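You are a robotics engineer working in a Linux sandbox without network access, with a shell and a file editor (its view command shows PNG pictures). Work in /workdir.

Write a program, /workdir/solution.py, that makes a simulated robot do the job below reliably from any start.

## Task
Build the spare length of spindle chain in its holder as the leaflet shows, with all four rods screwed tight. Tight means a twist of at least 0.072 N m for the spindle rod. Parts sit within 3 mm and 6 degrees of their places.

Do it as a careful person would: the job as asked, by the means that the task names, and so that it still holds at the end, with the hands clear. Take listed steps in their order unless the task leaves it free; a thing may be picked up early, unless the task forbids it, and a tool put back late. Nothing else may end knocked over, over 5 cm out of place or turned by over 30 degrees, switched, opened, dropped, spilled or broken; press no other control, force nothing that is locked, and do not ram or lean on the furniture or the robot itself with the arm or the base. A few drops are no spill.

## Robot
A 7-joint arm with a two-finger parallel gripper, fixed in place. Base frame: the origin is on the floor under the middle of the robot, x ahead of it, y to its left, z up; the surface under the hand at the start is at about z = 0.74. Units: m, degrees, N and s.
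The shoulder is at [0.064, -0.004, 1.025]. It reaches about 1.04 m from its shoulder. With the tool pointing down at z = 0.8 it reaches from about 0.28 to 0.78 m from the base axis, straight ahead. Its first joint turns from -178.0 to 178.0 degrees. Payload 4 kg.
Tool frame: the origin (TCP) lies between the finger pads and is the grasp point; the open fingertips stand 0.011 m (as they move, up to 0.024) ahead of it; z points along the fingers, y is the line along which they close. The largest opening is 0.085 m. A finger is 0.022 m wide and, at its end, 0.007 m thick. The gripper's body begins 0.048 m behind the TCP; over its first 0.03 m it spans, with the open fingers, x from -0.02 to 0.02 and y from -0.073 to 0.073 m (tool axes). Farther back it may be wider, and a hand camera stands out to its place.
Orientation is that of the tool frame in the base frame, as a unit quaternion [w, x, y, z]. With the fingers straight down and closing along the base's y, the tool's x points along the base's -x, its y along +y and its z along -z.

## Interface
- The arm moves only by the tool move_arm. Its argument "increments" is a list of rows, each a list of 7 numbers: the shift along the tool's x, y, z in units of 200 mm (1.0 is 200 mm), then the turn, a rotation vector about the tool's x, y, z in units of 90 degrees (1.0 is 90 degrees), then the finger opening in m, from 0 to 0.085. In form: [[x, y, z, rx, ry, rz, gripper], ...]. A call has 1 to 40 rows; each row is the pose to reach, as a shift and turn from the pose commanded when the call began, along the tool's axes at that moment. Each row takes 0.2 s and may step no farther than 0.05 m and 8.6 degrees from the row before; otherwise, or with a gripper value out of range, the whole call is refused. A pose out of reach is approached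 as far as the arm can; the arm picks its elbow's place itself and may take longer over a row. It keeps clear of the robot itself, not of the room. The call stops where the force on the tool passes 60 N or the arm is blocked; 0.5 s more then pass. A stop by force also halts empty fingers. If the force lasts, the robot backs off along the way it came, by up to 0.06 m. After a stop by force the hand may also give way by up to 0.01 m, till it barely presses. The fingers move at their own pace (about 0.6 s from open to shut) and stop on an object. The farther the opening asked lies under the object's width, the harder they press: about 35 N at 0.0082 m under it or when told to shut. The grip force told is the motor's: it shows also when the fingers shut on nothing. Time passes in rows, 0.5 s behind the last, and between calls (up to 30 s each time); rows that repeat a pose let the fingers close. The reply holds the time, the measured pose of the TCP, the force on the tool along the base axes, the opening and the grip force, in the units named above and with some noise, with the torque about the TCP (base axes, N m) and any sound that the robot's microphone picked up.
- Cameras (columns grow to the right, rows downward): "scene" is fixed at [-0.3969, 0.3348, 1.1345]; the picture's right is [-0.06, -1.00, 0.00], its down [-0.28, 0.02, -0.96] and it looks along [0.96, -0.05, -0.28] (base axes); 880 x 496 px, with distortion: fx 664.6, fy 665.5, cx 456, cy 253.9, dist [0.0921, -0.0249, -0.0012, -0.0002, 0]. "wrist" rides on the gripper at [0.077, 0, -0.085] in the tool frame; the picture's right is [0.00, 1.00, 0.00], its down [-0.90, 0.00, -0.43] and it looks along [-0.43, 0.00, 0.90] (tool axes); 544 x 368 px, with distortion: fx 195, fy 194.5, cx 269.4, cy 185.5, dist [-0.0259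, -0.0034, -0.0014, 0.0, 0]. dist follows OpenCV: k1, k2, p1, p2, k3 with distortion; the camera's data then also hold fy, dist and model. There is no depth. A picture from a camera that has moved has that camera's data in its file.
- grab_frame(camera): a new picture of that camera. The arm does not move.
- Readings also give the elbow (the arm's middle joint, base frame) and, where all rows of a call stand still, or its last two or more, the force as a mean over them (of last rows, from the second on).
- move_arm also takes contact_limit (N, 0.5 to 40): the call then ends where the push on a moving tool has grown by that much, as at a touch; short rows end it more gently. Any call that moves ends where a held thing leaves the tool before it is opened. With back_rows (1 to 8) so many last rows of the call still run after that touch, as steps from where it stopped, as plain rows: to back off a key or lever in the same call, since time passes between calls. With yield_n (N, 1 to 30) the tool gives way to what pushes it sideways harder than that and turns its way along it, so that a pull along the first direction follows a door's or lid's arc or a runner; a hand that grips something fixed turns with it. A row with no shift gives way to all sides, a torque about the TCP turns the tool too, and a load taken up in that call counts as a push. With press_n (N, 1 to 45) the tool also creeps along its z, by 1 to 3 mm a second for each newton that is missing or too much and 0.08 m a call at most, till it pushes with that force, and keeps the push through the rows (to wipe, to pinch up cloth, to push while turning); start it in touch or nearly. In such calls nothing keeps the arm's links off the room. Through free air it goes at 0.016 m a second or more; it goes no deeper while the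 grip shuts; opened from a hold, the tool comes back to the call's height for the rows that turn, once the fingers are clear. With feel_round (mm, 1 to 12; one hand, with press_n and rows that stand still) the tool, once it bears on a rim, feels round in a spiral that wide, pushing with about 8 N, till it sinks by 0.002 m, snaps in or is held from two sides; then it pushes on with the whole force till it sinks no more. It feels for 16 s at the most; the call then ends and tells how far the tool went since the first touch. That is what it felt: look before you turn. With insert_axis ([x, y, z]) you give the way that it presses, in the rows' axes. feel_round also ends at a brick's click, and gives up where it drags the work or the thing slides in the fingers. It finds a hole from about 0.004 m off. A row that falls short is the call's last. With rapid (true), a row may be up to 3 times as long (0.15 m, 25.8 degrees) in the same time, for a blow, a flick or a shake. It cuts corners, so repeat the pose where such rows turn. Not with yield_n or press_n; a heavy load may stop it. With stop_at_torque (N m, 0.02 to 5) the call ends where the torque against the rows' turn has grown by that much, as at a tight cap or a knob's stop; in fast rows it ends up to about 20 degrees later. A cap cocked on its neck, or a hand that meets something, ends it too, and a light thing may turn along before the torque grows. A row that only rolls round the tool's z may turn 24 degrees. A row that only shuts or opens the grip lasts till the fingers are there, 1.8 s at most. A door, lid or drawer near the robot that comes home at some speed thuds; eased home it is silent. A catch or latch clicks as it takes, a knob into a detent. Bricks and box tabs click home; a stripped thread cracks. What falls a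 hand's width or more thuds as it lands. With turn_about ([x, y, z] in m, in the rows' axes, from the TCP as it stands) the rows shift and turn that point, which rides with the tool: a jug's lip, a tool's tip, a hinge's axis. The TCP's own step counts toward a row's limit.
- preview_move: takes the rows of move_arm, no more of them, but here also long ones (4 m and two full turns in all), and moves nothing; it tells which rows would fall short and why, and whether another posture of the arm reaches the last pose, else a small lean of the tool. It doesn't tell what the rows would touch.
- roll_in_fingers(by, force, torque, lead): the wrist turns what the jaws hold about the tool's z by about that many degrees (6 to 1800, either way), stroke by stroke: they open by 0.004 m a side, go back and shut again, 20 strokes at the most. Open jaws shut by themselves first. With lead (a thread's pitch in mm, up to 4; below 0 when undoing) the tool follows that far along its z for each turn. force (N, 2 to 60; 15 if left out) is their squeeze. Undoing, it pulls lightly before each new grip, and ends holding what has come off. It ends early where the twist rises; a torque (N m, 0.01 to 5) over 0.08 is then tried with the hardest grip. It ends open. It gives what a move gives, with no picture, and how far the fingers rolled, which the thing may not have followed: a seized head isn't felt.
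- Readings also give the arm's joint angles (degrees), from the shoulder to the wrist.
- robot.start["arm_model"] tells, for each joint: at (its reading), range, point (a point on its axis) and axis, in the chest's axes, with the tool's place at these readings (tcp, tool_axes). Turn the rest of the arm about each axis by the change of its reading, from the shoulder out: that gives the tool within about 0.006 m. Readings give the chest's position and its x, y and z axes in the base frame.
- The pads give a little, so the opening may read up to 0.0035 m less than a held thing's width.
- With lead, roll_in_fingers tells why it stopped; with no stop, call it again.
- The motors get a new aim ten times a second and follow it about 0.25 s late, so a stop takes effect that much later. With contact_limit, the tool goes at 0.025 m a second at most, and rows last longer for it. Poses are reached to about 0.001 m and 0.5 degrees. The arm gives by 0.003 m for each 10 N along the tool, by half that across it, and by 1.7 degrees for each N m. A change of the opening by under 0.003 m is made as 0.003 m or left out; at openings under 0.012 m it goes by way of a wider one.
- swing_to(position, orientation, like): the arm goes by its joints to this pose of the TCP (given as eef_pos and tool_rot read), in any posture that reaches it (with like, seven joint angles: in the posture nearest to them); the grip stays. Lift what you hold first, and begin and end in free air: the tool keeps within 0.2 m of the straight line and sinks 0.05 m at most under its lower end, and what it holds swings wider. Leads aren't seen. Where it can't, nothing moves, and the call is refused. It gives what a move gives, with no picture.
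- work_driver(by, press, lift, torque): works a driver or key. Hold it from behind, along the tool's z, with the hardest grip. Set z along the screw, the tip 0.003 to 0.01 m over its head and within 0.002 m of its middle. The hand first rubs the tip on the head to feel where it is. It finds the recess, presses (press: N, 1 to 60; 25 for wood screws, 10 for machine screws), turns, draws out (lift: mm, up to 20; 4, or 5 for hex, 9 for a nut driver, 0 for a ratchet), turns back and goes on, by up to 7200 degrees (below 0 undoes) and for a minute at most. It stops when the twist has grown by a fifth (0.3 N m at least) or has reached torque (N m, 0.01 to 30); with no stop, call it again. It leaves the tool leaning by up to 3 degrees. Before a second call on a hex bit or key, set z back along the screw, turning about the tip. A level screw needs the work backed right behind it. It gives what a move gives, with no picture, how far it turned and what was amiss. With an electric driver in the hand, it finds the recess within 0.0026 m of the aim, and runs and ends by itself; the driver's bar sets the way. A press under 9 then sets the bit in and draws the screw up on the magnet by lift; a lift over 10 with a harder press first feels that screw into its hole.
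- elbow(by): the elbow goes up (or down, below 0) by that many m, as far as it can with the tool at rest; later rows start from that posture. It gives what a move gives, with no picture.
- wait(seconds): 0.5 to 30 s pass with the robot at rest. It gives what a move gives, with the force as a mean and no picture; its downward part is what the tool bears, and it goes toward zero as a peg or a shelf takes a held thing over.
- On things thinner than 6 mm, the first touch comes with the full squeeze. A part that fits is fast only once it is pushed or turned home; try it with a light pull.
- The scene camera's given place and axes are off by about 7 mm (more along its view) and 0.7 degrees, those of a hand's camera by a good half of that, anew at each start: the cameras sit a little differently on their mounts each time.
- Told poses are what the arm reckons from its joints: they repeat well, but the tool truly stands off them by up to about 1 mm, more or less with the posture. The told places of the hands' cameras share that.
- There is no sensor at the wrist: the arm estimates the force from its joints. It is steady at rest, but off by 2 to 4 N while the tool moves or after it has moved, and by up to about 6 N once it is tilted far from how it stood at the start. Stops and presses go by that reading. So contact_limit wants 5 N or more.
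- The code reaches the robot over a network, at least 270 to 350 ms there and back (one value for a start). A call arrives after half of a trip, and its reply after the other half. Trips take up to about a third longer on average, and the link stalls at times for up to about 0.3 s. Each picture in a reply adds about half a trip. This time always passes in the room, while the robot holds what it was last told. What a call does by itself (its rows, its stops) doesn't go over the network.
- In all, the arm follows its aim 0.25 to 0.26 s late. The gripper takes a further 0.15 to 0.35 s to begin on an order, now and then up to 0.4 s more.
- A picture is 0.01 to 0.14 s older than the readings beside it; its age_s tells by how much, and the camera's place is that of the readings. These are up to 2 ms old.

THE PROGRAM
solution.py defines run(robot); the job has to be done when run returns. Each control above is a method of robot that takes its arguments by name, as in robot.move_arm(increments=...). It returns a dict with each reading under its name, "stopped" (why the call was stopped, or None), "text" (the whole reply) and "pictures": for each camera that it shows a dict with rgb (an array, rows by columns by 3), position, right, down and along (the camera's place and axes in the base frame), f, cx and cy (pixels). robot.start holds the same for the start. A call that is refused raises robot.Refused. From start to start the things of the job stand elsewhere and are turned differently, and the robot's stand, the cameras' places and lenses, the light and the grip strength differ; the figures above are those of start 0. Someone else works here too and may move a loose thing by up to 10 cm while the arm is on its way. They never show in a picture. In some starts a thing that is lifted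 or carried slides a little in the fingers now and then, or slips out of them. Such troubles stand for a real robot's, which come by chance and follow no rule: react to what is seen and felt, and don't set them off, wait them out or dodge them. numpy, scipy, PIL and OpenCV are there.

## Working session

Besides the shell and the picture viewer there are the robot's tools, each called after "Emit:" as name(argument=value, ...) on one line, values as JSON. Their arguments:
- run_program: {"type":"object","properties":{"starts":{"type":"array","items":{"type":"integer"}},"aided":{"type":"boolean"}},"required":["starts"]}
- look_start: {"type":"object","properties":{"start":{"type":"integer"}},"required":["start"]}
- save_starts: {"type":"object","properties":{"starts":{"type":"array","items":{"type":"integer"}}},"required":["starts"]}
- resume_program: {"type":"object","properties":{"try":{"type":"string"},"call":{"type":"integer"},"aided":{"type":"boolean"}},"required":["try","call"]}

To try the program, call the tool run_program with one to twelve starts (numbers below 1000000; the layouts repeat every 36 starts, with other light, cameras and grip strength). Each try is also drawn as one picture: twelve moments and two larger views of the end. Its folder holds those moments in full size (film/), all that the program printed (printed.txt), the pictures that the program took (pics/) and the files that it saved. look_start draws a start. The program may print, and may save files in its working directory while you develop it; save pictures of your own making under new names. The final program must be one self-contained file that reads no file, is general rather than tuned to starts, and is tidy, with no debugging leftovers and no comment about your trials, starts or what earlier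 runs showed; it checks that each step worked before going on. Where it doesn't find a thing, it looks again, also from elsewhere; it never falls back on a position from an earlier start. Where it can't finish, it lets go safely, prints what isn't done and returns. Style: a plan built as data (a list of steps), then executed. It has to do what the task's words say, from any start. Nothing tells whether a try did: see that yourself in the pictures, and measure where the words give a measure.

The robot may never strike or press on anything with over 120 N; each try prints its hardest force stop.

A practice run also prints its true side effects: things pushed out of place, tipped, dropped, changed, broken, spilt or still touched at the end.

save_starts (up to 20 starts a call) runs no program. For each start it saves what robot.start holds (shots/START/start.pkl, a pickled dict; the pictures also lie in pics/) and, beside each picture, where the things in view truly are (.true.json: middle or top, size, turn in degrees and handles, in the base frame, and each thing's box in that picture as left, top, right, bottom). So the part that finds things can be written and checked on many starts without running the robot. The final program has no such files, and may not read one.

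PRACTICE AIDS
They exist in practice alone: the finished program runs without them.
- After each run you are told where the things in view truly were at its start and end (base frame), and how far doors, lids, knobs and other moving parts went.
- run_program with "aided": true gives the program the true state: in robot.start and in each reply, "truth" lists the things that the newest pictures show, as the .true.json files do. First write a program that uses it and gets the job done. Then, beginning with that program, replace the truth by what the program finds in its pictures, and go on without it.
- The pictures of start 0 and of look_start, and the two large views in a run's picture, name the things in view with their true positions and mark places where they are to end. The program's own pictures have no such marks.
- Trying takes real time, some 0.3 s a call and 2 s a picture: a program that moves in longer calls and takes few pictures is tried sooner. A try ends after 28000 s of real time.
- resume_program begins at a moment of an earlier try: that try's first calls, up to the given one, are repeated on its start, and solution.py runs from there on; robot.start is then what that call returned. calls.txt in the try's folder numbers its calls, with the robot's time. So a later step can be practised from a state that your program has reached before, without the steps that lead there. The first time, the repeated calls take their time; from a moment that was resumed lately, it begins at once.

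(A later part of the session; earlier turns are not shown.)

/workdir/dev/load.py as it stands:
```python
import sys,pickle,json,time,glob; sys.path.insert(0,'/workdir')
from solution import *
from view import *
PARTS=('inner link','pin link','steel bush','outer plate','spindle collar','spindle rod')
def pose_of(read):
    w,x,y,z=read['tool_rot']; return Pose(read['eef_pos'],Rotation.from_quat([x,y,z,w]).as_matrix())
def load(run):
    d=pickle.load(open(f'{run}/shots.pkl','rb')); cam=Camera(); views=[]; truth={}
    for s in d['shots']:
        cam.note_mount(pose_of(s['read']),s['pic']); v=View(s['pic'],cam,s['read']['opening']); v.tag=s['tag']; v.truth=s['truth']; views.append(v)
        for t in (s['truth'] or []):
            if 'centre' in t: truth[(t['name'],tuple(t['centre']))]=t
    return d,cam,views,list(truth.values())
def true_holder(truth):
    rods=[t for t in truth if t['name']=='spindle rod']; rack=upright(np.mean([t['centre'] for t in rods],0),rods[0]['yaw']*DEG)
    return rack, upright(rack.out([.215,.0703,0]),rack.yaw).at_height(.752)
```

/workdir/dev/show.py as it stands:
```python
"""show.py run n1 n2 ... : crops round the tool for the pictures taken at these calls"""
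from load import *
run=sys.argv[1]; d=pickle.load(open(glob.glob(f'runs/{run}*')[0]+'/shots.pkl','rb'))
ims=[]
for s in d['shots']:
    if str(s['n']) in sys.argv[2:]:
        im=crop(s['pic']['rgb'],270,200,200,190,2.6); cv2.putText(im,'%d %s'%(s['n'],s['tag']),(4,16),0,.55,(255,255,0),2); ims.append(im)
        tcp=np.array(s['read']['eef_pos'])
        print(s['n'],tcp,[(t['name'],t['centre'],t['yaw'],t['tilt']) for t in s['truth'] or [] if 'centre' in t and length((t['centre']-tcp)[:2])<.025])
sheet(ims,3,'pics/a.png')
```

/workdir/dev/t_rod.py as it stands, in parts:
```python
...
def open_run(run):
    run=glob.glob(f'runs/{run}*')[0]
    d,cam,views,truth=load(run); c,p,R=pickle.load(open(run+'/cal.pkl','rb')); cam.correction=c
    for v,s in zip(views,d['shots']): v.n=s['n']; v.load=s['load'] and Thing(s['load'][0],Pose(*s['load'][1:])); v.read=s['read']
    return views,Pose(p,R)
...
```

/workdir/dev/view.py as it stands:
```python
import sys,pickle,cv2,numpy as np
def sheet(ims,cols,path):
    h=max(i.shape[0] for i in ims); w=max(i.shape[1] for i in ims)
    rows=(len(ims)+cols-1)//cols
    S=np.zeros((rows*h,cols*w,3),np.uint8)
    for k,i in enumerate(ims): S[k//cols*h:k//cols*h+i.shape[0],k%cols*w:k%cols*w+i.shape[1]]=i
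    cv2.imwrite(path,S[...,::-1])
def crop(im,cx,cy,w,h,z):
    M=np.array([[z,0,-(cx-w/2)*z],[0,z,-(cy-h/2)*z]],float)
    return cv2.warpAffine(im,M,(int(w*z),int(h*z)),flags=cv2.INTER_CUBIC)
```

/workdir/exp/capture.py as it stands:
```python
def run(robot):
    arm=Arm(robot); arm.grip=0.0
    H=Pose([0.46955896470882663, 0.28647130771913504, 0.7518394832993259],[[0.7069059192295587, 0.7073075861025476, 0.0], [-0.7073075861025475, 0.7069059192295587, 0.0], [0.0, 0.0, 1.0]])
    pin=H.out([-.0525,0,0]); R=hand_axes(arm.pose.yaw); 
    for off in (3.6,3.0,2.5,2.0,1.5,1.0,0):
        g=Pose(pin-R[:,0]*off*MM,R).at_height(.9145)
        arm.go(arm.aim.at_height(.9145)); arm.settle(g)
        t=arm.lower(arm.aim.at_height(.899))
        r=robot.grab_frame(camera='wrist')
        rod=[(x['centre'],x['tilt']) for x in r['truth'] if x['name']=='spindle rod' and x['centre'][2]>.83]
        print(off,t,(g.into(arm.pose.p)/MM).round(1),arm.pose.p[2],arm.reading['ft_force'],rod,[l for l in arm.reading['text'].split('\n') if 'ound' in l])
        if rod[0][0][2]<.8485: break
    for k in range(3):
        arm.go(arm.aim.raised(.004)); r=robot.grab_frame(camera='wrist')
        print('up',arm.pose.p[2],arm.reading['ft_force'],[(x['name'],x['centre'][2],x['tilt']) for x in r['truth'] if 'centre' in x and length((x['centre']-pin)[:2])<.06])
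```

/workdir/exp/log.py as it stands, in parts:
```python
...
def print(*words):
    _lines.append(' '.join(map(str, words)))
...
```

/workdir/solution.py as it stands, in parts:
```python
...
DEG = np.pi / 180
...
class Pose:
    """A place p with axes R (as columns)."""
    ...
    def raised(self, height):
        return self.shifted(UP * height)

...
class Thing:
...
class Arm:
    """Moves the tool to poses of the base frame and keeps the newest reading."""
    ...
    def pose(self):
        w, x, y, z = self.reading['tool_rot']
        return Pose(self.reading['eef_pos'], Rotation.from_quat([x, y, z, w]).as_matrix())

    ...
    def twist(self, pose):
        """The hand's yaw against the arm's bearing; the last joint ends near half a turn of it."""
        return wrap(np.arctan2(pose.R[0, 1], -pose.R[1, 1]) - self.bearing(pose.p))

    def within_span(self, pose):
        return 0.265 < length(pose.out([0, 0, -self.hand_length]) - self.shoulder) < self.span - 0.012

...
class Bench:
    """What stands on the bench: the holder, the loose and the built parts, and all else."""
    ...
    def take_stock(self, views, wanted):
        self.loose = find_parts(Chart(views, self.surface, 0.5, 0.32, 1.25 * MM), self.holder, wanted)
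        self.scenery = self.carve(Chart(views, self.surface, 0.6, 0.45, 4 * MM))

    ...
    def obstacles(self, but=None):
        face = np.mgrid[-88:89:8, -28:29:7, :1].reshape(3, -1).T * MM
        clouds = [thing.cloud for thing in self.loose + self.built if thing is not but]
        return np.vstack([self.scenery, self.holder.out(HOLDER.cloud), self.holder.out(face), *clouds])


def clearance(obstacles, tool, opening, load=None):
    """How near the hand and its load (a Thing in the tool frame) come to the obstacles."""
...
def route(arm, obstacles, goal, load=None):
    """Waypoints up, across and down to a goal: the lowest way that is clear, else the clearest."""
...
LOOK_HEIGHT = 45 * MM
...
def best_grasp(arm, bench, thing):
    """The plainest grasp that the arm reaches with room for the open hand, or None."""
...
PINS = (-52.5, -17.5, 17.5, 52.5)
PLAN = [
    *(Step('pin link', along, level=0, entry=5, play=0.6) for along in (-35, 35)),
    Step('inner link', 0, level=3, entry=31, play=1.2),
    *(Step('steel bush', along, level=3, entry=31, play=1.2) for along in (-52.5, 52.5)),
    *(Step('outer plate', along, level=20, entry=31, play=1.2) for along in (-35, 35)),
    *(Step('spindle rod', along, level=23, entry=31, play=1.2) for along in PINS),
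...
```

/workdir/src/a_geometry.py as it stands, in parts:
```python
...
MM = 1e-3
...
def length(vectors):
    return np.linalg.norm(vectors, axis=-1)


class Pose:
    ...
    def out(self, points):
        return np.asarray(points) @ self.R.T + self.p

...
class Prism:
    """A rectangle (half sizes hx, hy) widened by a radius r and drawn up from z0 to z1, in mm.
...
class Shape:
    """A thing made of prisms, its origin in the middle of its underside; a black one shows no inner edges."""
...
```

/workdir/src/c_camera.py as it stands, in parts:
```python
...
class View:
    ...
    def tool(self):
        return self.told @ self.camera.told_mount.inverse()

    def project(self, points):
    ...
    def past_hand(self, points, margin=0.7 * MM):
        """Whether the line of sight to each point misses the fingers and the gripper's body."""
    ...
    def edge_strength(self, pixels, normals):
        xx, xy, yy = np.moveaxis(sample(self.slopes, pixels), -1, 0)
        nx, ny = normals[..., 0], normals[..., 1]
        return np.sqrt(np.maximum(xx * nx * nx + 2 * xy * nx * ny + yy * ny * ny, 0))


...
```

```bash
cd /workdir; ls runs/017_start4; echo == 4; tail -n 8 runs/017_start4/log.txt | cut -c1-250; echo == 9; grep -A26 'STEP pin link at +35' runs/017_start9/log.txt | cut -c1-130; echo == 19; grep -A26 'STEP pin link at +35' runs/017_start19/log.txt | cut -c1-130; echo == 12; head -n 14 runs/017_start12/log.txt | cut -c1-330
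```

```text
cal.pkl
calls.txt
film
film.png
log.txt
pics
printed.txt
shots.pkl
solution.py
== 4
   397 look [1.3 -0.3 0.0|0.0 0.0 0.0] 0.9487 Grip(width=20, height=8, lengthwise=False, aside=5) 20 1
   403 grip 0.0192 42
   403 held0 [0.0 0.0 0.1|-0.1 -0.0 -0.1]
   404 load [-0.9 -0.3 0.0|-0.0 0.0 -0.0] 0.7864
  ! 407 move_arm None ['out of reach, approached as far as the arm can: row 15 (row 15: joint 6, 7 at its end (1 is at the shoulder); short by 0.002 m and 8.0 degrees)']
  ! 408 move_arm None ['out of reach, approached as far as the arm can: row 1 (row 1: joint 6, 7 at its end (1 is at the shoulder); short by 0.002 m and 7.0 degrees)']
spindle collar at +52.5 mm: the arm did not get where it was sent
GAVE UP
== 9
 49 STEP pin link at +35 mm
   51 look [0.1 -1.0 0.0|0.0 0.0 -2.4] 0.678 Grip(width=41, height=10, lengthwise=True, aside=0.0) 18 6
   55 grip 0.0409 35.3
   55 held0 [-0.0 -0.2 -0.0|-0.0 0.0 0.1]
   56 load [-0.6 0.1 0.0|-0.0 0.0 -2.5] 0.581
   59 load [0.3 -0.2 0.2|0.0 0.7 0.9] 0.9326
   59 holder [-0.2 0.2 0.0|0.0 0.0 -0.3] 0.9638
   61 probe 0 0 True [-1.0 -0.4 2.4|-0.1 0.1 0.2]
   65 probe 0.78 0 True [-1.2 0.5 2.5|0.1 -0.0 -0.3]
   70 probe 0.39 0.6755 True [1.1 0.2 -1.5|-0.1 -0.0 0.2]
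   74 probe -0.39 0.6755 True [-0.8 -0.3 2.6|-0.0 -0.3 -0.0]
   78 probe -0.78 9.552e-17 True [-1.0 -1.2 2.6|0.1 0.0 0.1]
   85 probe -0.39 -0.6755 True [-1.0 -0.1 2.4|0.2 0.2 -0.0]
   92 probe 0.39 -0.6755 True [-0.9 0.5 2.6|-0.3 -0.1 -0.1]
   97 probe 1.5 0 True [-0.2 1.6 0.5|0.1 0.0 -0.0]
   103 probe 1.299 0.75 True [-0.6 0.2 2.5|-0.0 0.1 0.1]
   110 probe 0.75 1.299 True [1.3 0.4 -1.4|-0.1 0.1 0.1]
   117 probe 9.185e-17 1.5 True [0.6 0.8 -0.2|0.2 -0.5 -0.1]
   124 probe -0.75 1.299 True [-0.6 -1.2 2.8|-0.1 -0.3 -0.4]
   129 probe -1.299 0.75 True [1.4 -1.0 -1.4|0.1 0.4 0.2]
   133 probe -1.5 1.837e-16 True [-0.6 -1.6 2.9|-0.3 -0.4 0.2]
   137 probe -1.299 -0.75 True [-1.5 -1.9 2.4|0.2 0.0 -0.3]
   144 probe -0.75 -1.299 True [-1.5 -1.2 2.5|-0.1 0.1 0.2]
   151 probe -2.755e-16 -1.5 True [-1.8 -0.2 2.4|0.1 0.4 -0.2]
   155 probe 0.75 -1.299 True [-1.4 0.4 2.3|0.0 -0.1 0.2]
   161 probe 1.299 -0.75 True [-0.2 2.1 1.0|-0.4 0.3 -0.4]
pin link at +35 mm: the pin link did not go in
== 19
 47 STEP pin link at +35 mm
   49 look [0.2 -0.4 0.0|0.0 0.0 1.3] 0.8213 Grip(width=41, height=10, lengthwise=True, aside=0.0) 32 -3
   55 grip 0.0408 33.4
   55 held0 [-0.0 -0.0 0.1|0.2 -0.1 0.2]
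   56 load [0.1 0.2 0.0|-0.0 -0.0 0.3] 0.6892
   59 load [0.3 0.4 -0.2|0.0 1.2 -0.1] 0.6359
   59 holder [-0.1 0.4 0.0|0.0 0.0 -0.3] 0.9617
   63 probe 0 0 True [0.5 0.2 -0.5|-0.0 0.3 -0.2]
   67 probe 0.78 0 True [0.3 0.5 -0.5|0.1 0.3 -0.2]
   74 probe 0.39 0.6755 True [0.7 0.0 -0.2|-0.2 -0.2 0.3]
   81 probe -0.39 0.6755 True [0.5 -1.0 -0.3|-0.1 -0.2 -0.2]
   88 probe -0.78 9.552e-17 True [0.2 -1.2 -0.6|0.2 0.3 -0.0]
   95 probe -0.39 -0.6755 True [0.3 -0.2 -0.4|-0.1 0.1 -0.1]
   101 probe 0.39 -0.6755 True [0.3 0.7 -0.5|0.2 0.2 -0.0]
   108 probe 1.5 0 True [0.5 1.0 -0.4|-0.1 -0.3 -0.0]
   115 probe 1.299 0.75 True [1.0 0.6 -0.2|0.1 -0.0 0.0]
   120 probe 0.75 1.299 True [1.0 0.5 0.1|0.1 -0.0 -0.2]
   127 probe 9.185e-17 1.5 True [2.3 0.2 -0.8|0.2 -0.1 0.1]
   131 probe -0.75 1.299 True [1.2 -0.9 0.4|-0.2 -0.2 -0.2]
   138 probe -1.299 0.75 True [1.0 -2.0 0.2|-0.2 0.6 -0.0]
   143 probe -1.5 1.837e-16 True [0.5 -0.9 -0.4|-0.2 0.1 0.1]
   150 probe -1.299 -0.75 True [0.3 -1.2 -0.5|-0.1 0.3 -0.1]
   157 probe -0.75 -1.299 True [0.7 -1.2 -0.4|0.1 -0.3 0.0]
   164 probe -2.755e-16 -1.5 True [0.0 -0.2 -0.6|-0.1 0.7 -0.1]
   170 probe 0.75 -1.299 True [0.5 1.2 -0.7|0.1 0.6 -0.1]
   177 probe 1.299 -0.75 True [0.4 1.5 -0.5|-0.1 0.3 0.2]
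pin link at +35 mm: the pin link did not go in
== 12
  ! 3 move_arm None ['out of reach, approached as far as the arm can: row 2 (row 2: joint 1 at its end (1 is at the shoulder); short by 0.033 m and 3.0 degrees)']
  ! 5 move_arm None ['out of reach, approached as far as the arm can: row 2 (row 2: joint 1 at its end (1 is at the shoulder); short by 0.042 m and 3.0 degrees)']
  ! 17 move_arm None ['out of reach, approached as far as the arm can: row 2 (row 2: joint 1 at its end (1 is at the shoulder); short by 0.035 m and 4.0 degrees)']
  ! 19 move_arm None ['out of reach, approached as far as the arm can: row 2 (row 2: joint 1 at its end (1 is at the shoulder); short by 0.006 m and 4.0 degrees)']
  ! 20 move_arm None ['out of reach, approached as far as the arm can: row 1 (row 1: joint 1 at its end (1 is at the shoulder); short by 0.011 m and 4.0 degrees)']
  ! 23 move_arm None ['out of reach, approached as far as the arm can: row 2 (row 2: joint 1 at its end (1 is at the shoulder); short by 0.0 m and 7.0 degrees)']
  ! 24 move_arm None ['out of reach, approached as far as the arm can: row 1 (row 1: joint 1 at its end (1 is at the shoulder); short by 0.001 m and 7.0 degrees)']
  ! 25 move_arm None ['out of reach, approached as far as the arm can: row 1 (row 1: joint 1 at its end (1 is at the shoulder); short by 0.001 m and 6.0 degrees)']
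 25 STEP pin link at -35 mm
  ! 26 move_arm None ['out of reach, approached as far as the arm can: row 2 (row 2: joint 1 at its end (1 is at the shoulder); short by 0.014 m and 7.0 degrees)']
pin link at -35 mm: the arm did not get where it was sent
  ! 28 move_arm None ['out of reach, approached as far as the arm can: row 4 (row 4: joint 1 at its end (1 is at the shoulder); short by 0.024 m and 1.0 degrees)']
  ! 30 move_arm None ['out of reach, approached as far as the arm can: row 2 (row 2: joint 1 at its end (1 is at the shoulder); short by 0.021 m and 7.0 degrees)']
  ! 42 move_arm None ['out of reach, approached as far as the arm can: row 2 (row 2: joint 1 at its end (1 is at the shoulder); short by 0.029 m and 3.0 degrees)']
```

```bash
cd /workdir/dev; python3 - <<'E'
from load import *
np.set_printoptions(precision=3,suppress=True,linewidth=200)
for run in ('017_start12','017_start4'):
    d=pickle.load(open(f'runs/{run}/shots.pkl','rb'))
    print(run,d['start']['joint angles'],d['start']['eef_pos'],d['start']['elbow'])
    if run=='017_start12':
        m=d['start']['arm_model']; print({k:np.array(v).tolist() for k,v in m.items()})
    for s in (d['shots'][:6] if run=='017_start12' else d['shots'][-5:]):
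        print(s['n'],s['read']['joint angles'],s['read']['eef_pos'],s['read']['elbow'],s['read']['tool_rot'])
import glob
for r in sorted(glob.glob('runs/01[67]_start*')):
    d=pickle.load(open(f'{r}/shots.pkl','rb')); J=np.array([s['read']['joint angles'] for s in d['shots']])
    print(r,d['start']['joint angles'],J.min(0),J.max(0))
E
```

```text
(no output)
```

```bash
cd /workdir/dev; cat > t_j.py <<'E'
from load import *
np.set_printoptions(precision=3,suppress=True,linewidth=200)
for run in ('017_start12','017_start4'):
    d=pickle.load(open(f'runs/{run}/shots.pkl','rb'))
    print(run,d['start']['joint angles'],d['start']['eef_pos'],d['start']['elbow'])
    if run=='017_start12':
        m=d['start']['arm_model']; print({k:np.array(v).tolist() for k,v in m.items()})
    for s in (d['shots'][:6] if run=='017_start12' else d['shots'][-5:]):
        print(s['n'],s['read']['joint angles'],s['read']['eef_pos'],s['read']['elbow'],s['read']['tool_rot'])
    del d
for r in sorted(glob.glob('runs/01[67]_start*')):
    if r.endswith('017_start12'): continue
    d=pickle.load(open(f'{r}/shots.pkl','rb')); J=np.array([s['read']['joint angles'] for s in d['shots']])
    print(r,d['start']['joint angles'],J.min(0),J.max(0))
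E
ls -la ../runs/017_start12/shots.pkl; python3 t_j.py; echo rc $?; df -h /workdir | tail -1; free -m
```

```text
-rw-r--r-- 1 agent agent 461351956 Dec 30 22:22 ../runs/017_start12/shots.pkl
rc 0
/dev/vda        252G  3.9G   78G   5% /
               total        used        free      shared  buff/cache   available
Mem:            3984         610        2087          13        1515        3373
Swap:              0           0           0
```

```bash
cd /workdir/dev; sed -i 's/^from view import \*/from view import *\nfrom builtins import print/' load.py; python3 t_j.py
```

```text
017_start12 [132.0, -40.9, 84.3, 91.0, 40.8, 93.1, 133.0] [0.4598, 0.0384, 1.0582] [0.2489, -0.1941, 1.347]
{'at': [131.98, -40.85, 84.27, 90.98, 40.81, 93.09, 133.05], 'range': [[-175.0, 175.0], [-126.0, 126.0], [-175.0, 175.0], [2.0, 145.0], [-175.0, 175.0], [-117.0, 117.0], [-175.0, 175.0]], 'point': [[0.06, 0.0, -0.1284], [0.064, 0.0036, 0.0], [0.1608, -0.0944, 0.1591], [0.2491, -0.1936, 0.3224], [0.3875, -0.0383, 0.3375], [0.4596, 0.0391, 0.343], [0.4596, 0.0387, 0.1756]], 'axis': [[0.0, 0.0, 1.0], [-0.7434, -0.6688, 0.0], [-0.4375, 0.4863, -0.7564], [-0.5776, 0.4927, 0.6508], [-0.6816, -0.7299, -0.0523], [-0.7308, 0.6826, -0.0024], [-0.0007, 0.0028, 1.0]], 'slides': [False, False, False, False, False, False, False], 'tcp': [0.4597, 0.0383, 0.0335], 'tool_axes': [[-1.0, -0.0001, -0.0007], [-0.0001, 1.0, -0.0028], [0.0007, -0.0028, -1.0]]}
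2 [175.5, -30.4, 105.0, 116.4, 51.0, 44.6, -46.2] [0.3429, 0.3539, 0.9457] [0.2681, -0.0028, 1.391] [-0.075, 0.888, 0.426, 0.157]
4 [175.2, -40.8, 93.7, 115.7, 62.4, 55.9, -56.3] [0.3384, 0.363, 0.9458] [0.33, -0.01, 1.347] [-0.078, 0.884, 0.434, 0.157]
6 [175.2, -40.8, 93.7, 115.7, 62.4, 55.9, -56.3] [0.3384, 0.363, 0.9458] [0.33, -0.01, 1.347] [-0.078, 0.884, 0.434, 0.157]
8 [174.1, -47.1, 101.6, 101.2, 64.0, 60.0, -49.7] [0.4672, 0.3544, 0.9423] [0.3641, -0.0177, 1.3159] [-0.062, 0.922, 0.346, 0.162]
10 [160.4, -49.9, 105.0, 92.6, 63.5, 62.0, -45.3] [0.5982, 0.2225, 0.943] [0.3642, -0.0939, 1.301] [-0.037, 0.966, 0.191, 0.169]
12 [128.0, -35.5, 88.7, 124.4, 59.8, 51.2, -58.3] [0.4546, 0.0906, 0.9428] [0.216, -0.181, 1.3709] [-0.019, 0.978, 0.111, 0.174]
017_start4 [17.5, 26.9, -22.9, 69.3, 10.2, 85.7, 141.0] [0.4806, 0.2535, 1.0694] [0.2411, 0.0511, 1.4011]
392 [41.8, 37.9, -4.2, 83.1, 16.9, 74.3, 37.6] [0.4356, 0.2644, 0.9046] [0.2561, 0.168, 1.3569] [0.121, 0.697, 0.696, -0.122]
395 [41.2, 34.8, -4.9, 79.4, 16.1, 80.6, 39.7] [0.4353, 0.2644, 0.9508] [0.2439, 0.1539, 1.3708] [0.117, 0.697, 0.697, -0.12]
397 [46.1, 27.6, -1.2, 130.5, 62.6, 17.1, 73.2] [0.377, 0.2281, 0.8152] [0.199, 0.137, 1.3982] [0.174, 0.0, 0.985, -0.001]
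404 [72.7, 39.3, 35.4, 132.8, 83.6, -7.1, 49.0] [0.3788, 0.2285, 0.7704] [0.147, 0.2549, 1.348] [0.174, -0.001, 0.985, -0.001]
409 [61.4, 63.3, 99.1, 92.0, 118.3, -117.4, -175.2] [0.4209, 0.2076, 0.9517] [0.2519, 0.3269, 1.2079] [-0.051, 0.951, -0.254, -0.167]
runs/016_start1 [31.3, 9.3, -11.5, 91.6, 1.9, 79.3, 137.1] [ -0.4  -0.3 -32.7  32.2 -19.3  14.6 -81.3] [ 72.1  59.9  33.8 134.3  21.3  88.5  72.3]
runs/016_start13 [-34.8, 22.6, -64.5, 86.3, 20.6, 83.9, 149.9] [ -4.3   8.1 -47.   42.1  -4.6  29.1 -97.4] [ 51.9  58.9   7.8 123.9  39.2  83.3  62.1]
runs/016_start2 [-47.3, 15.3, 0.1, 87.9, -0.1, 76.7, -132.5] [ -64.3  -10.8  -65.7   21.7 -101.    14.1 -112.7] [ 26.   78.5  39.9 139.8  62.3 105.8  84.4]
runs/016_start6 [45.7, 14.3, -5.3, 89.5, 1.5, 76.4, 129.0] [  14.2   14.   -14.8   28.2  -40.9   28.9 -140.5] [ 76.7  74.6  45.  119.    6.7  86.5  87.6]
runs/017_start11 [82.9, 20.9, -3.5, 85.2, 1.3, 73.9, 93.4] [  0.9   0.3 -34.1  33.8 -31.9  15.4 -84. ] [ 86.6  71.4  46.1 133.6  21.9  81.1  81. ]
runs/017_start14 [78.4, 25.6, 1.1, 80.0, -0.5, 74.4, 102.7] [  7.1  13.4 -61.   24.  -32.9 -15.2 -73. ] [ 95.6  74.1  48.8 121.8  24.6  90.7  94.1]
runs/017_start16 [75.0, 16.7, -4.0, 80.9, 1.2, 82.4, 101.0] [ -2.7   2.4 -28.9  22.  -34.9  28.1 -74. ] [ 83.6  69.4  46.3 129.4  17.2  83.4  88.4]
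runs/017_start18 [-5.3, 20.1, -41.3, 94.4, 14.0, 70.7, 140.9] [  5.4   1.6 -36.9  25.9 -20.2  28.  -90. ] [ 77.3  67.8  21.8 130.4  29.8  87.7  74.4]
runs/017_start19 [51.3, 18.2, -1.4, 94.5, 0.5, 67.4, 127.2] [ 16.2  12.7 -36.2  48.3 -52.4  -3.5 -73.9] [ 85.2  60.1  48.  116.9   6.3  84.9 124.1]
runs/017_start20 [64.8, 17.9, -0.3, 88.1, 0.0, 74.1, 114.7] [ 10.1   0.5 -30.9  52.5 -25.   23.1 -79.1] [ 95.8  61.9  37.3 132.5  19.9  73.5  74.7]
runs/017_start4 [17.5, 26.9, -22.9, 69.3, 10.2, 85.7, 141.0] [  -2.3  -16.1  -33.2   51.6  -30.  -117.4 -175.2] [ 72.7  63.3  99.1 141.6 118.3  81.8  73.2]
runs/017_start7 [53.5, 15.8, -1.6, 85.2, 0.4, 79.0, 124.9] [ -1.3   7.8 -31.2  32.3 -31.3  25.8 -84.1] [ 87.1  70.6  39.  124.3  22.   86.6  79.5]
runs/017_start9 [-23.8, 24.6, -61.9, 91.1, 22.1, 77.6, 139.3] [  5.3   7.7 -47.9  35.2   1.6  16.4 -96.7] [ 66.8  71.7   8.6 123.8  39.9  69.9  61.2]
```

```bash
cd /workdir/dev; python3 show.py 017_start9 56 59 62 | cut -c1-220; cp ../pics/a.png ../pics/b.png; python3 show.py 017_start19 56 59 64 | cut -c1-220; python3 -c "
import cv2,numpy as np
cv2.imwrite('/workdir/pics/a.png',np.vstack([cv2.imread('/workdir/pics/b.png'),cv2.imread('/workdir/pics/a.png')]))"; grep -B12 -A3 -m1 'no clear way' ../runs/017_start16/log.txt | cut -c1-200
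```

```text
56 [0.3774 0.7215 0.7714] [('pin link', [0.381, 0.728, 0.756], -25.0, 0)]
59 [0.4558 0.3638 0.8029] [('pin link', [0.46, 0.369, 0.787], -45.0, 0)]
62 [0.4544 0.3638 0.786 ] [('pin link', [0.46, 0.368, 0.77], -45.0, 1)]
56 [0.2139 0.4156 0.7682] [('pin link', [0.202, 0.414, 0.756], -81.0, 0)]
59 [0.5579 0.3248 0.7979] [('pin link', [0.566, 0.333, 0.785], 136.0, 0)]
64 [0.5568 0.3239 0.7859] [('pin link', [0.565, 0.332, 0.773], 135.0, 1)]
   328 holder [0.4 0.4 0.0|0.0 0.0 -0.2] 0.9701
   332 tip [0.8 -0.1 0.1|0.1 -0.2 -0.1]
   333 load [-0.0 0.2 0.0|-0.0 -0.4 0.0] 0.8167
   334 holder [0.3 0.4 0.0|0.0 0.0 -0.2] 0.9957
   339 probe 0 0 True [0.3 -0.2 2.4|-0.3 0.2 0.2]
   346 roll [0.5773 0.3201 0.9051] -161.1 ['fingers rolled: 910.0']
   347 roll [0.5776 0.3208 0.9042] -162 ['fingers rolled: 900.0']
   348 roll [0.5779 0.3194 0.9035] -108.1 ['fingers rolled: 322.0', 'stopped: the twist at the wrist rose to the torque asked for']
   355 roll [0.5775 0.3197 0.8927] -3.6 ['fingers rolled: 2.0', 'stopped: the twist at the wrist rose to the torque asked for']
   357 holder [0.3 -0.1 0.0|0.0 0.0 0.0] 0.9638
   357 confirm [0.3 -1.0 0.0|0.0 0.0 -0.0] 0.8361
 357 STEP spindle collar at -52.5 mm
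spindle collar at -52.5 mm: there is no clear way
 374 STEP spindle collar at -52.5 mm
spindle collar at -52.5 mm: there is no clear way
 405 STEP spindle collar at -52.5 mm
```

View /workdir/pics/a.png

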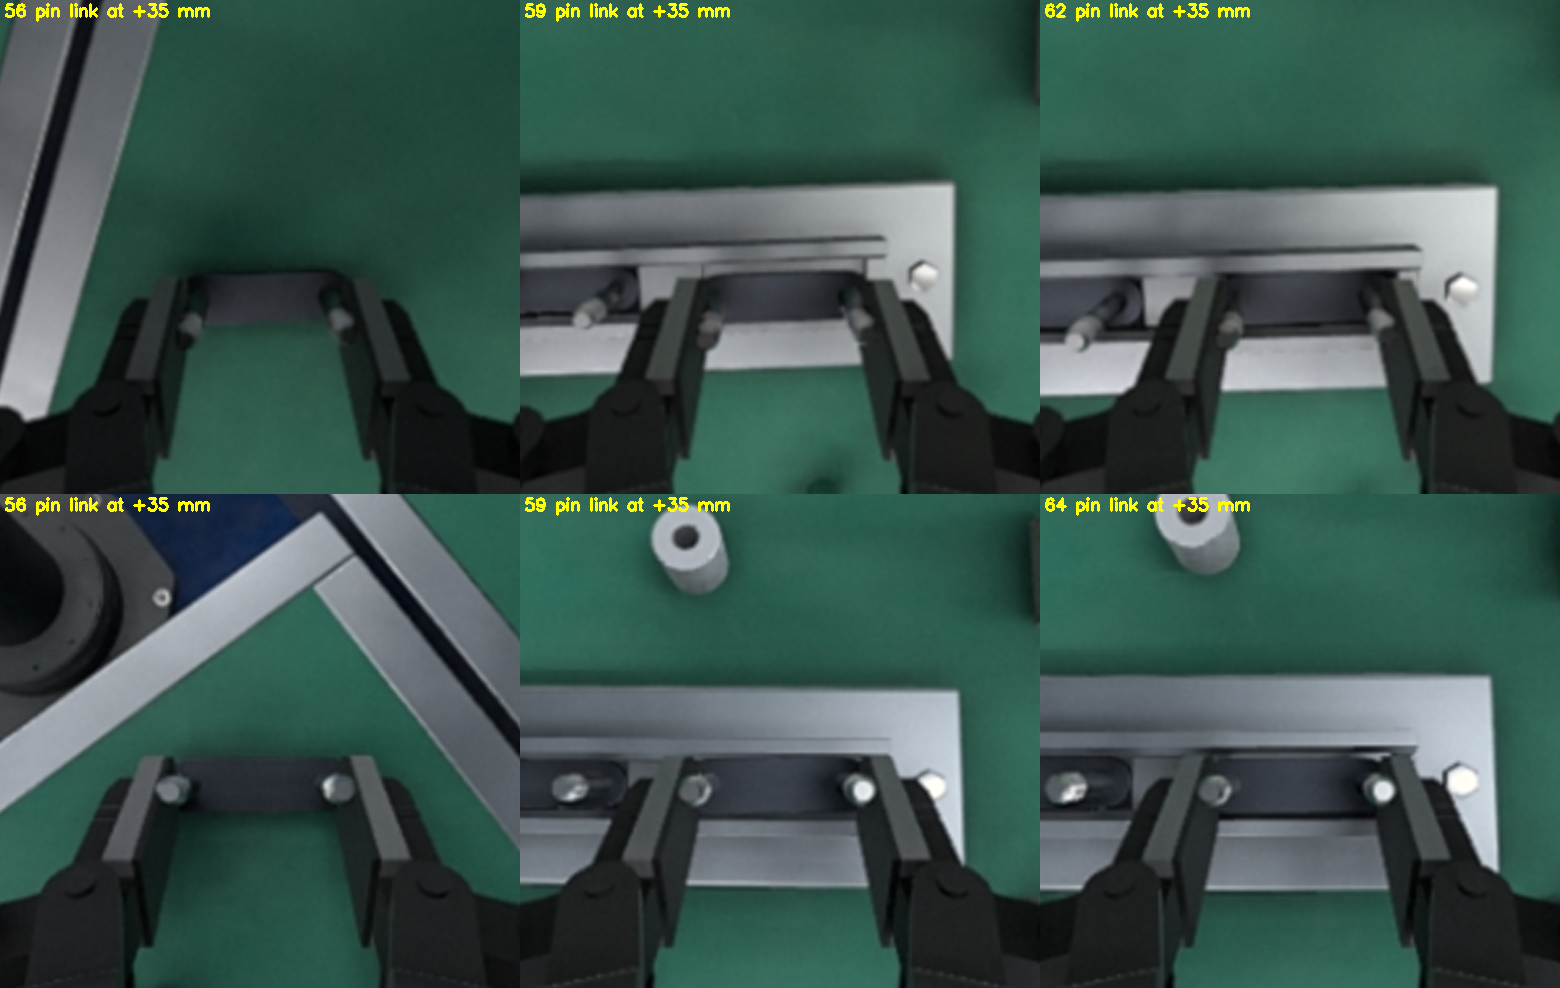

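```bash
cd /workdir/dev; cat > t_wall.py <<'E'
from t_rod import *
ims=[]
for run,ns in (('016_start6',(44,48,84,89,95)),('017_start9',(62,71,98,111,118,130)),('017_start19',(64,128,165))):
    views,holder=open_run(run)
    for v in views:
        if v.n in ns:
            t=min((t for t in v.truth if t['name']=='pin link'),key=lambda t:length(t['centre']-v.tool.p))
            print(run,v.n,t['centre'],t['yaw'],t['tilt'],v.read['eef_pos'],v.read['ft_force'])
    # wall fit from empty-holder close views
    near=[v for v in views if v.tag=='' and length(v.tool.p-holder.p)<0.11]
    for h in (4,5,6,7,8,9):
        W=Shape(Prism(0,0,h,hx=66,hy=12.5,edges=''),gap=3)
        res=[]
        for hy in np.arange(6.5,14,0.25):
            s=0
            for v in near:
                for sg in (-1,1):
                    P=np.c_[np.arange(-55,56,2.),np.full(56,sg*hy),np.full(56,h)]*MM
                    px=v.project(holder.out(P)); al=v.project(holder.out(P+[1e-4,0,0]))-px; nr=al[:,::-1]*[1,-1]/length(al)[:,None]
                    ok=v.past_hand(holder.out(P))
                    s+=np.sqrt(v.edge_strength(px,nr)[ok]).sum()
            res.append(s)
        res=np.array(res); hy=np.arange(6.5,14,0.25); a=hy<9.5
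        print('  h',h,'inner',hy[a][res[a].argmax()],round(res[a].max()),'outer',hy[~a][res[~a].argmax()],round(res[~a].max()))
    ims+=[crop(v.rgb,*v.project(holder.p),260,150,2.4) for v in near[:3]]
sheet(ims,3,'pics/a.png')
E
python3 t_wall.py
```

```text
016_start6 44 [0.552, 0.347, 0.772] 135.0 1 [0.5507, 0.3461, 0.7888] [-2.2, -0.7, 0.5]
016_start6 48 [0.552, 0.347, 0.77] 135.0 1 [0.5515, 0.3455, 0.7862] [-2.4, 1.1, 0.3]
016_start6 84 [0.602, 0.296, 0.773] 134.0 1 [0.6018, 0.2954, 0.789] [0.4, 0.7, 0.6]
016_start6 89 [0.602, 0.297, 0.773] 135.0 2 [0.6017, 0.2966, 0.789] [-4.4, -2.2, 0.7]
016_start6 95 [0.602, 0.298, 0.774] 135.0 2 [0.6009, 0.2972, 0.79] [-3.3, -1.7, 1.6]
  h 4 inner 9.25 143 outer 10.5 159
  h 5 inner 9.25 146 outer 10.5 157
  h 6 inner 9.25 152 outer 9.75 155
  h 7 inner 9.25 159 outer 9.5 161
  h 8 inner 9.25 164 outer 9.5 166
  h 9 inner 9.25 165 outer 9.5 167
017_start9 62 [0.46, 0.368, 0.77] -45.0 1 [0.4544, 0.3638, 0.786] [-2.5, -0.3, 1.1]
017_start9 71 [0.46, 0.369, 0.775] -45.0 1 [0.4554, 0.3639, 0.7904] [-3.4, -2.0, 1.5]
017_start9 98 [0.461, 0.367, 0.773] -45.0 1 [0.4559, 0.3624, 0.7881] [-2.3, -1.6, -0.5]
017_start9 111 [0.461, 0.369, 0.775] -45.0 1 [0.4557, 0.3639, 0.7903] [-4.9, -1.9, 1.2]
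017_start9 118 [0.461, 0.368, 0.773] -45.0 2 [0.4558, 0.3634, 0.789] [-3.9, -2.9, 0.8]
017_start9 130 [0.46, 0.37, 0.775] -45.0 1 [0.4548, 0.365, 0.7904] [-3.0, -2.4, 1.3]
  h 4 inner 9.25 148 outer 10.5 172
  h 5 inner 9.25 152 outer 10.5 168
  h 6 inner 9.25 158 outer 10.25 164
  h 7 inner 9.25 164 outer 9.5 167
  h 8 inner 9.25 168 outer 9.5 171
  h 9 inner 9.25 169 outer 9.5 171
017_start19 64 [0.565, 0.332, 0.773] 135.0 1 [0.5568, 0.3239, 0.7859] [-0.1, 1.0, -0.2]
017_start19 128 [0.566, 0.333, 0.774] 135.0 1 [0.5578, 0.3249, 0.7871] [-0.8, -0.9, -1.5]
017_start19 165 [0.565, 0.332, 0.773] 135.0 0 [0.5562, 0.3239, 0.7857] [0.8, 1.3, 1.3]
  h 4 inner 9.25 149 outer 10.5 165
  h 5 inner 9.25 155 outer 10.25 161
  h 6 inner 9.25 162 outer 9.5 165
  h 7 inner 9.25 168 outer 9.5 171
  h 8 inner 9.25 172 outer 9.5 174
  h 9 inner 9.25 172 outer 9.5 174
```

View /workdir/pics/a.png

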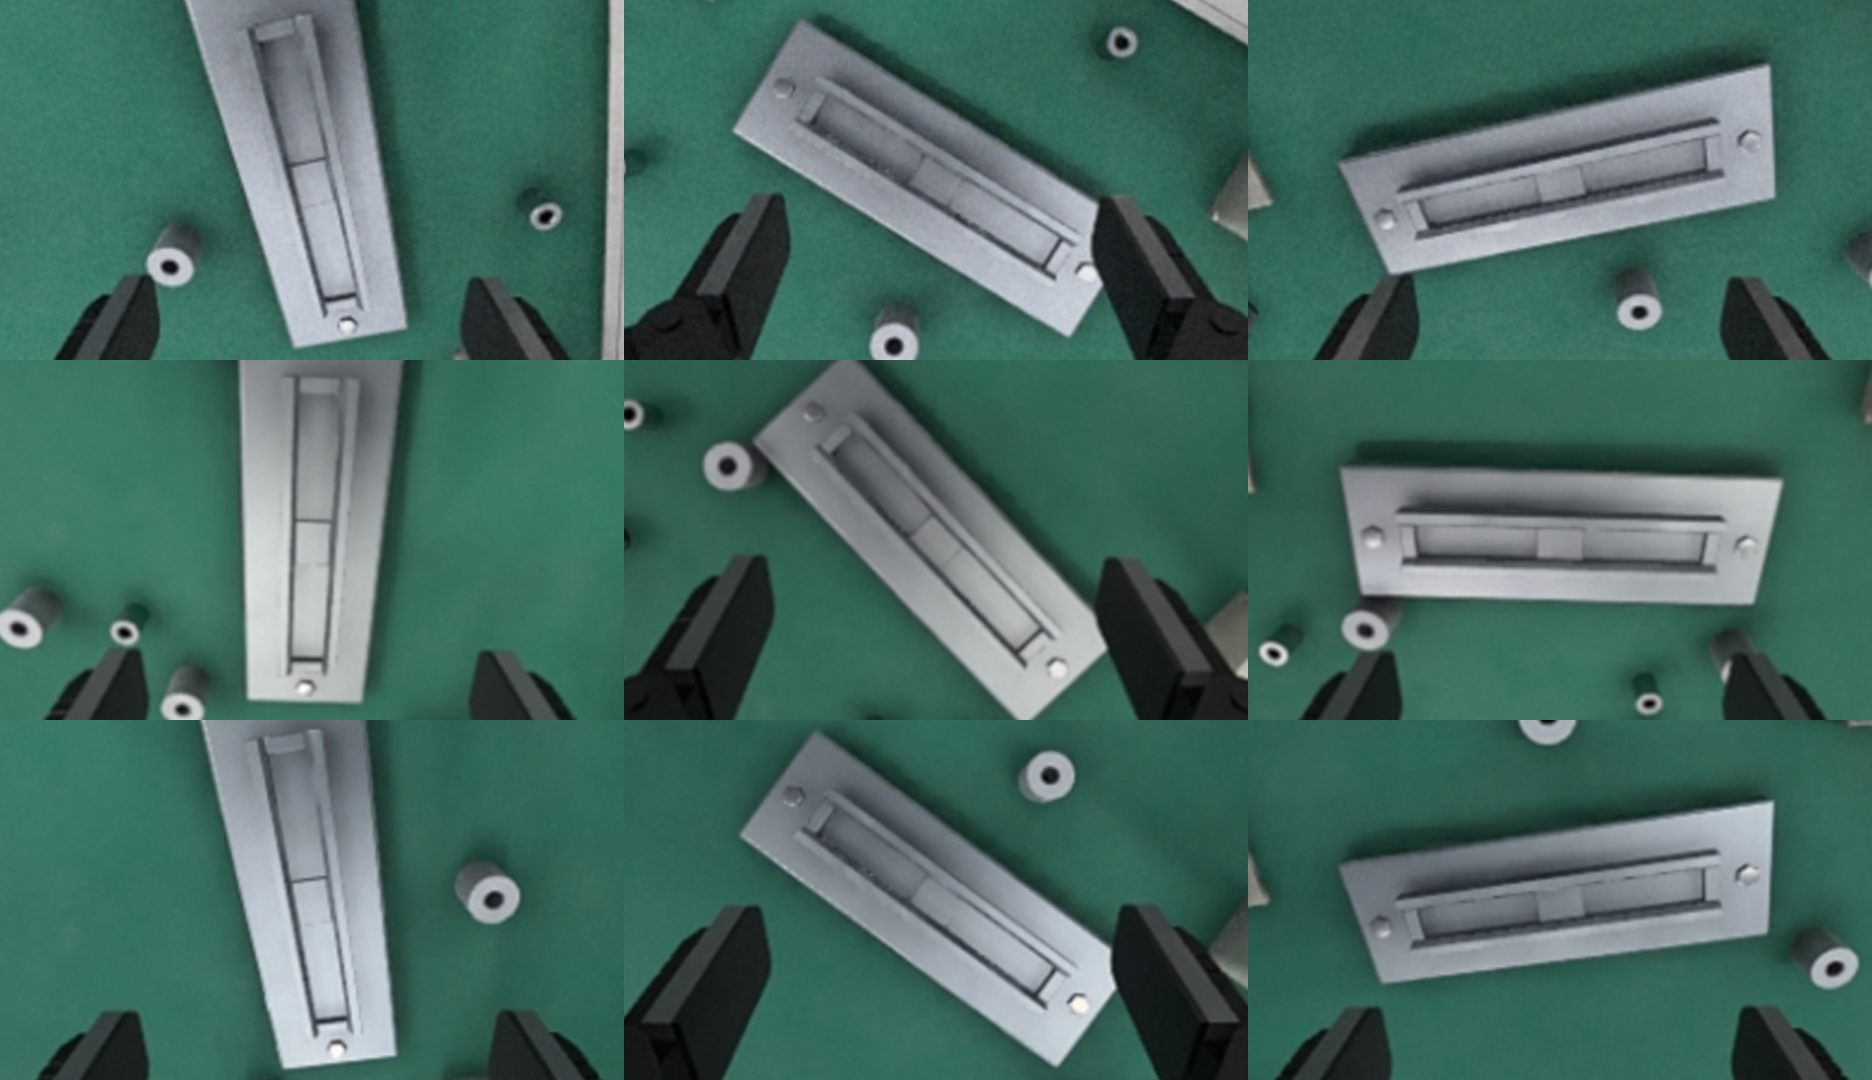

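```bash
cd /workdir/dev; cat > t_way.py <<'E'
from t_rod import *
import solution
class Fake:
    def __init__(s,start): s.start=start
def bench_of(run,wanted=None):
    r=glob.glob(f'runs/{run}')[0]
    d,cam,views,truth=load(r); c,p,R=pickle.load(open(r+'/cal.pkl','rb')); cam.correction=c
    for v,s in zip(views,d['shots']): v.n=s['n']; v.read=s['read']
    arm=Arm(Fake(d['start'])); b=Bench(Pose(p,R)); b.take_stock([v for v in views if v.tag==''],Counter(s.kind for s in PLAN))
    return arm,b,views
if __name__=='__main__':
  for run,kind,n in (('017_start18','pin link',0),('017_start16','spindle collar',357)):
    arm,b,views=bench_of(run)
    v=[v for v in views if v.tag==''][-1] if not n else [v for v in views if v.n==n][0]
    arm.reading=v.read; arm.aim=arm.pose
    if n: b.loose=[t for t in b.loose if t.kind==kind]; b.built=[Thing('spindle rod',b.holder@Pose([x*MM,0,23*MM])) for x in PINS]
    for t in b.loose:
        if t.kind==kind:
            g=best_grasp(arm,b,t); print(run,t.pose.p,g and (g.grip,round(g.tool.lean/DEG),round(g.merit/MM,1),round(arm.twist(g.tool)/DEG)))
            if g:
                arm.grip=max(g.opening,.04); goal=g.tool.raised(LOOK_HEIGHT)
                print('   start',arm.aim.p,clearance(b.obstacles(),arm.aim,max(arm.opening,arm.grip)),'goal',[(h,arm.within_span(goal.raised(h)),round(clearance(b.obstacles(),goal.raised(h),max(arm.opening,arm.grip))/MM)) for h in (0,.03,.06,.1,.15,.2)])
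                try: print('   ',[np.round(p.p,3).tolist() for p in route(arm,b.obstacles(),goal)])
                except Trouble as e: print('   ',e)
    del views
E
python3 t_way.py
```

```text
017_start18 [0.20584761 0.52721583 0.74040184] (Grip(width=41, height=10, lengthwise=True, aside=0.0), 0, np.float64(11.7), 27)
   start [0.4696 0.4275 0.8547] 0.012 goal [(0, np.True_, 12), (0.03, np.True_, 12), (0.06, np.True_, 12), (0.1, np.True_, 12), (0.15, np.True_, 12), (0.2, np.True_, 12)]
    [[0.47, 0.428, 0.855], [0.206, 0.527, 0.855], [0.206, 0.527, 0.818]]
017_start18 [0.54188784 0.52471336 0.74040184] (Grip(width=41, height=10, lengthwise=True, aside=0.0), 0, np.float64(11.5), -52)
   start [0.4696 0.4275 0.8547] 0.012 goal [(0, np.True_, 12), (0.03, np.False_, 12), (0.06, np.False_, 12), (0.1, np.False_, 12), (0.15, np.False_, 12), (0.2, np.False_, 12)]
    there is no clear way
017_start16 [0.57177429 0.40516334 0.74028643] (Grip(width=20, height=8, lengthwise=False, aside=0.0), 10, np.float64(10.4), 7)
   start [0.5775 0.3196 0.9276] 0.0018478033540208286 goal [(0, np.True_, 12), (0.03, np.True_, 12), (0.06, np.False_, 12), (0.1, np.False_, 12), (0.15, np.False_, 12), (0.2, np.False_, 12)]
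    there is no clear way
017_start16 [0.86429085 0.2108074  0.74028643] (Grip(width=20, height=8, lengthwise=False, aside=0.0), 25, np.float64(8.2), 0)
   start [0.5775 0.3196 0.9276] 0.0018478033540208286 goal [(0, np.True_, 12), (0.03, np.True_, 12), (0.06, np.True_, 12), (0.1, np.True_, 12), (0.15, np.False_, 12), (0.2, np.False_, 12)]
    [[0.578, 0.32, 0.948], [0.854, 0.208, 0.948], [0.854, 0.208, 0.815]]
017_start16 [0.57414391 0.26036711 0.74028643] (Grip(width=20, height=8, lengthwise=False, aside=0.0), 10, np.float64(6.7), -132)
   start [0.5775 0.3196 0.9276] 0.0018478033540208286 goal [(0, np.True_, 12), (0.03, np.True_, 12), (0.06, np.True_, 12), (0.1, np.True_, 12), (0.15, np.True_, 12), (0.2, np.True_, 12)]
    [[0.578, 0.32, 0.948], [0.573, 0.256, 0.948], [0.573, 0.256, 0.817]]
017_start16 [0.46992497 0.37050524 0.74028643] (Grip(width=20, height=8, lengthwise=False, aside=-5), 32, np.float64(-0.3), 3)
   start [0.5775 0.3196 0.9276] 0.0018478033540208286 goal [(0, np.True_, 12), (0.03, np.True_, 12), (0.06, np.True_, 12), (0.1, np.True_, 12), (0.15, np.True_, 12), (0.2, np.True_, 12)]
    [[0.578, 0.32, 0.948], [0.457, 0.358, 0.948], [0.457, 0.358, 0.814]]
```

```bash
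cd /workdir; cat > dev/stats.py <<'E'
import sys,glob,re,collections
import numpy as np
st=collections.defaultdict(list)
for r in sorted(sum((glob.glob(f'/workdir/runs/{a}*') for a in sys.argv[1:]),[])):
    try: L=open(r+'/log.txt').read().split('\n')
    except FileNotFoundError: L=open(r+'/printed.txt').read().split('\n')
    kind=None; n=0; name=r.split('/')[-1]
    for l in L:
        w=l.split()
        if 'STEP' in l: kind=' '.join(w[2:4]); n=0
        elif len(w)>1 and w[1]=='probe': n+=1
        elif len(w)>1 and w[1] in('look','load','confirm','tip'):
            m=re.search(r'\[(.*?)\|(.*?)\] ?([\d.]*)',l); p=np.array(m[1].split(),float); a=np.array(m[2].split(),float); q=float(m[3] or 1)
            if w[1]=='confirm': st[kind+' probes'].append(n); st[kind+' match'].append(round(q,2))
            if np.abs(p).max()>1.9 or np.abs(a).max()>(2.9 if w[1]=='look' else 1.9) or q<0.42: print(name,kind,l[:75])
        elif 'left the tool' in l or 'sound' in l: print(name,kind,l[:200])
for k,v in st.items(): print(k,v if 'probes' in k else (min(v),np.median(v),max(v)))
E
python3 dev/stats.py 016_ 017_start4 017_start7 017_start9 017_start11 017_start14 017_start16 017_start19 017_start20
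```

```text
016_start2 pin link   50 look [0.7 -2.4 0.0|0.0 0.0 -0.4] 0.5524 Grip(width=41, height=10, leng
016_start6 spindle rod   308 load [0.2 -0.2 0.0|0.7 2.7 -0.0] 0.5268
017_start11 inner link    137 load [0.9 0.0 0.3|-0.2 -1.1 3.2] 0.8753
017_start16 inner link    89 load [-0.1 0.4 0.0|-0.0 0.0 2.5] 0.5633
017_start16 inner link    92 load [1.0 0.4 0.2|-0.0 -1.4 -3.5] 0.8618
017_start20 spindle collar    406 confirm [-2.3 -0.2 0.0|0.0 0.0 0.0] 0.9435
017_start4 spindle collar    395 confirm [-2.0 -0.2 0.0|0.0 0.0 0.0] 0.7212
017_start9 pin link    56 load [-0.6 0.1 0.0|-0.0 0.0 -2.5] 0.581
pin link probes [3, 2, 15, 3, 1, 1, 4, 5, 1, 11, 1, 2, 4, 1, 1, 1, 1, 1, 2, 1, 1, 1]
pin link match (0.67, np.float64(0.75), 0.84)
inner link probes [1, 1, 1, 1, 1, 1, 1, 1, 2, 1]
inner link match (0.5, np.float64(0.575), 0.78)
steel bush probes [1, 1, 1, 1, 1, 1, 2, 1, 1, 1, 1, 1, 5, 1, 1, 1, 1, 1, 1, 1]
steel bush match (0.49, np.float64(0.81), 1.0)
outer plate probes [6, 2, 5, 1, 5, 2, 2, 2, 5, 5, 1, 1, 1, 1, 1, 6, 1, 1, 1, 1]
outer plate match (0.65, np.float64(0.725), 0.83)
spindle rod probes [1, 1, 1, 3, 1, 1, 1, 1, 1, 1, 3, 4, 1, 1, 2, 1, 1, 1, 1, 1, 1, 1, 4, 1, 1, 1, 1, 1, 1, 1, 1, 3, 1, 1]
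spindle rod match (0.67, np.float64(0.83), 0.87)
spindle collar probes [1, 1, 1, 1, 1, 1, 1, 1, 1, 1, 1, 1, 1, 1, 1, 1, 1, 1, 1, 1, 1, 1, 2, 1, 1, 1, 1]
spindle collar match (0.66, np.float64(0.84), 0.94)
```

```bash
cd /workdir/dev; rm ../runs/017_start12/shots.pkl; cat > t_moved.py <<'E'
from load import *
for r in sorted(sum((glob.glob(f'runs/{a}*') for a in sys.argv[1:]),[])):
    try: d=pickle.load(open(r+'/shots.pkl','rb'))
    except FileNotFoundError: continue
    seen={}
    for n,T in [(0,d['start'].get('truth'))]+[(s['n'],s['truth']) for s in d['shots']]:
        for t in T or []:
            if 'centre' in t:
                z={'pin link':.755,'inner link':.748,'steel bush':.748,'outer plate':.754,'spindle collar':.751,'spindle rod':.811}.get(t['name'])
                if z is None or abs(t['centre'][2]-z)<.0025:
                    L=seen.setdefault(t['name'],[])
                    if not any(length(np.array(t['centre'])-c)<.006 for c,_ in L): L.append((np.array(t['centre']),n))
    N={'pin link':2,'steel bush':2,'outer plate':2,'spindle collar':4,'spindle rod':4}
    print(r,{k:[(c.tolist(),n) for c,n in v] for k,v in seen.items() if len(v)>N.get(k,1)})
E
python3 t_moved.py 011 012 013 015 016 017
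```

```text
Traceback (most recent call last):
  File "/workdir/dev/t_moved.py", line 6, in <module>
    for n,T in [(0,d['start'].get('truth'))]+[(s['n'],s['truth']) for s in d['shots']]:
                                               ~^^^^^
KeyError: 'n'
```

```bash
cd /workdir/dev; sed -i "s/(s\['n'\],s\['truth'\])/(s.get('n'),s['truth'])/" t_moved.py; python3 t_moved.py 011 012 013 015 016 017 | cut -c1-420
```

```text
runs/011_start1 {}
runs/012_start10 {}
runs/012_start13 {}
runs/012_start15 {}
runs/012_start17 {}
runs/012_start2 {}
runs/012_start21 {}
runs/012_start22 {}
runs/012_start28 {}
runs/012_start3 {}
runs/012_start33 {}
runs/012_start5 {}
runs/012_start8 {}
runs/013_start1 {}
runs/015_start1 {}
runs/015_start6 {}
runs/016_start1 {}
runs/016_start13 {}
runs/016_start2 {}
runs/016_start6 {}
runs/017_start11 {}
runs/017_start14 {}
runs/017_start16 {}
runs/017_start18 {}
runs/017_start19 {}
runs/017_start20 {}
runs/017_start4 {}
runs/017_start7 {}
runs/017_start9 {'trial jig': [([0.071, 0.891, 0.826], 18), ([0.127, 0.948, 0.826], 51)]}
```

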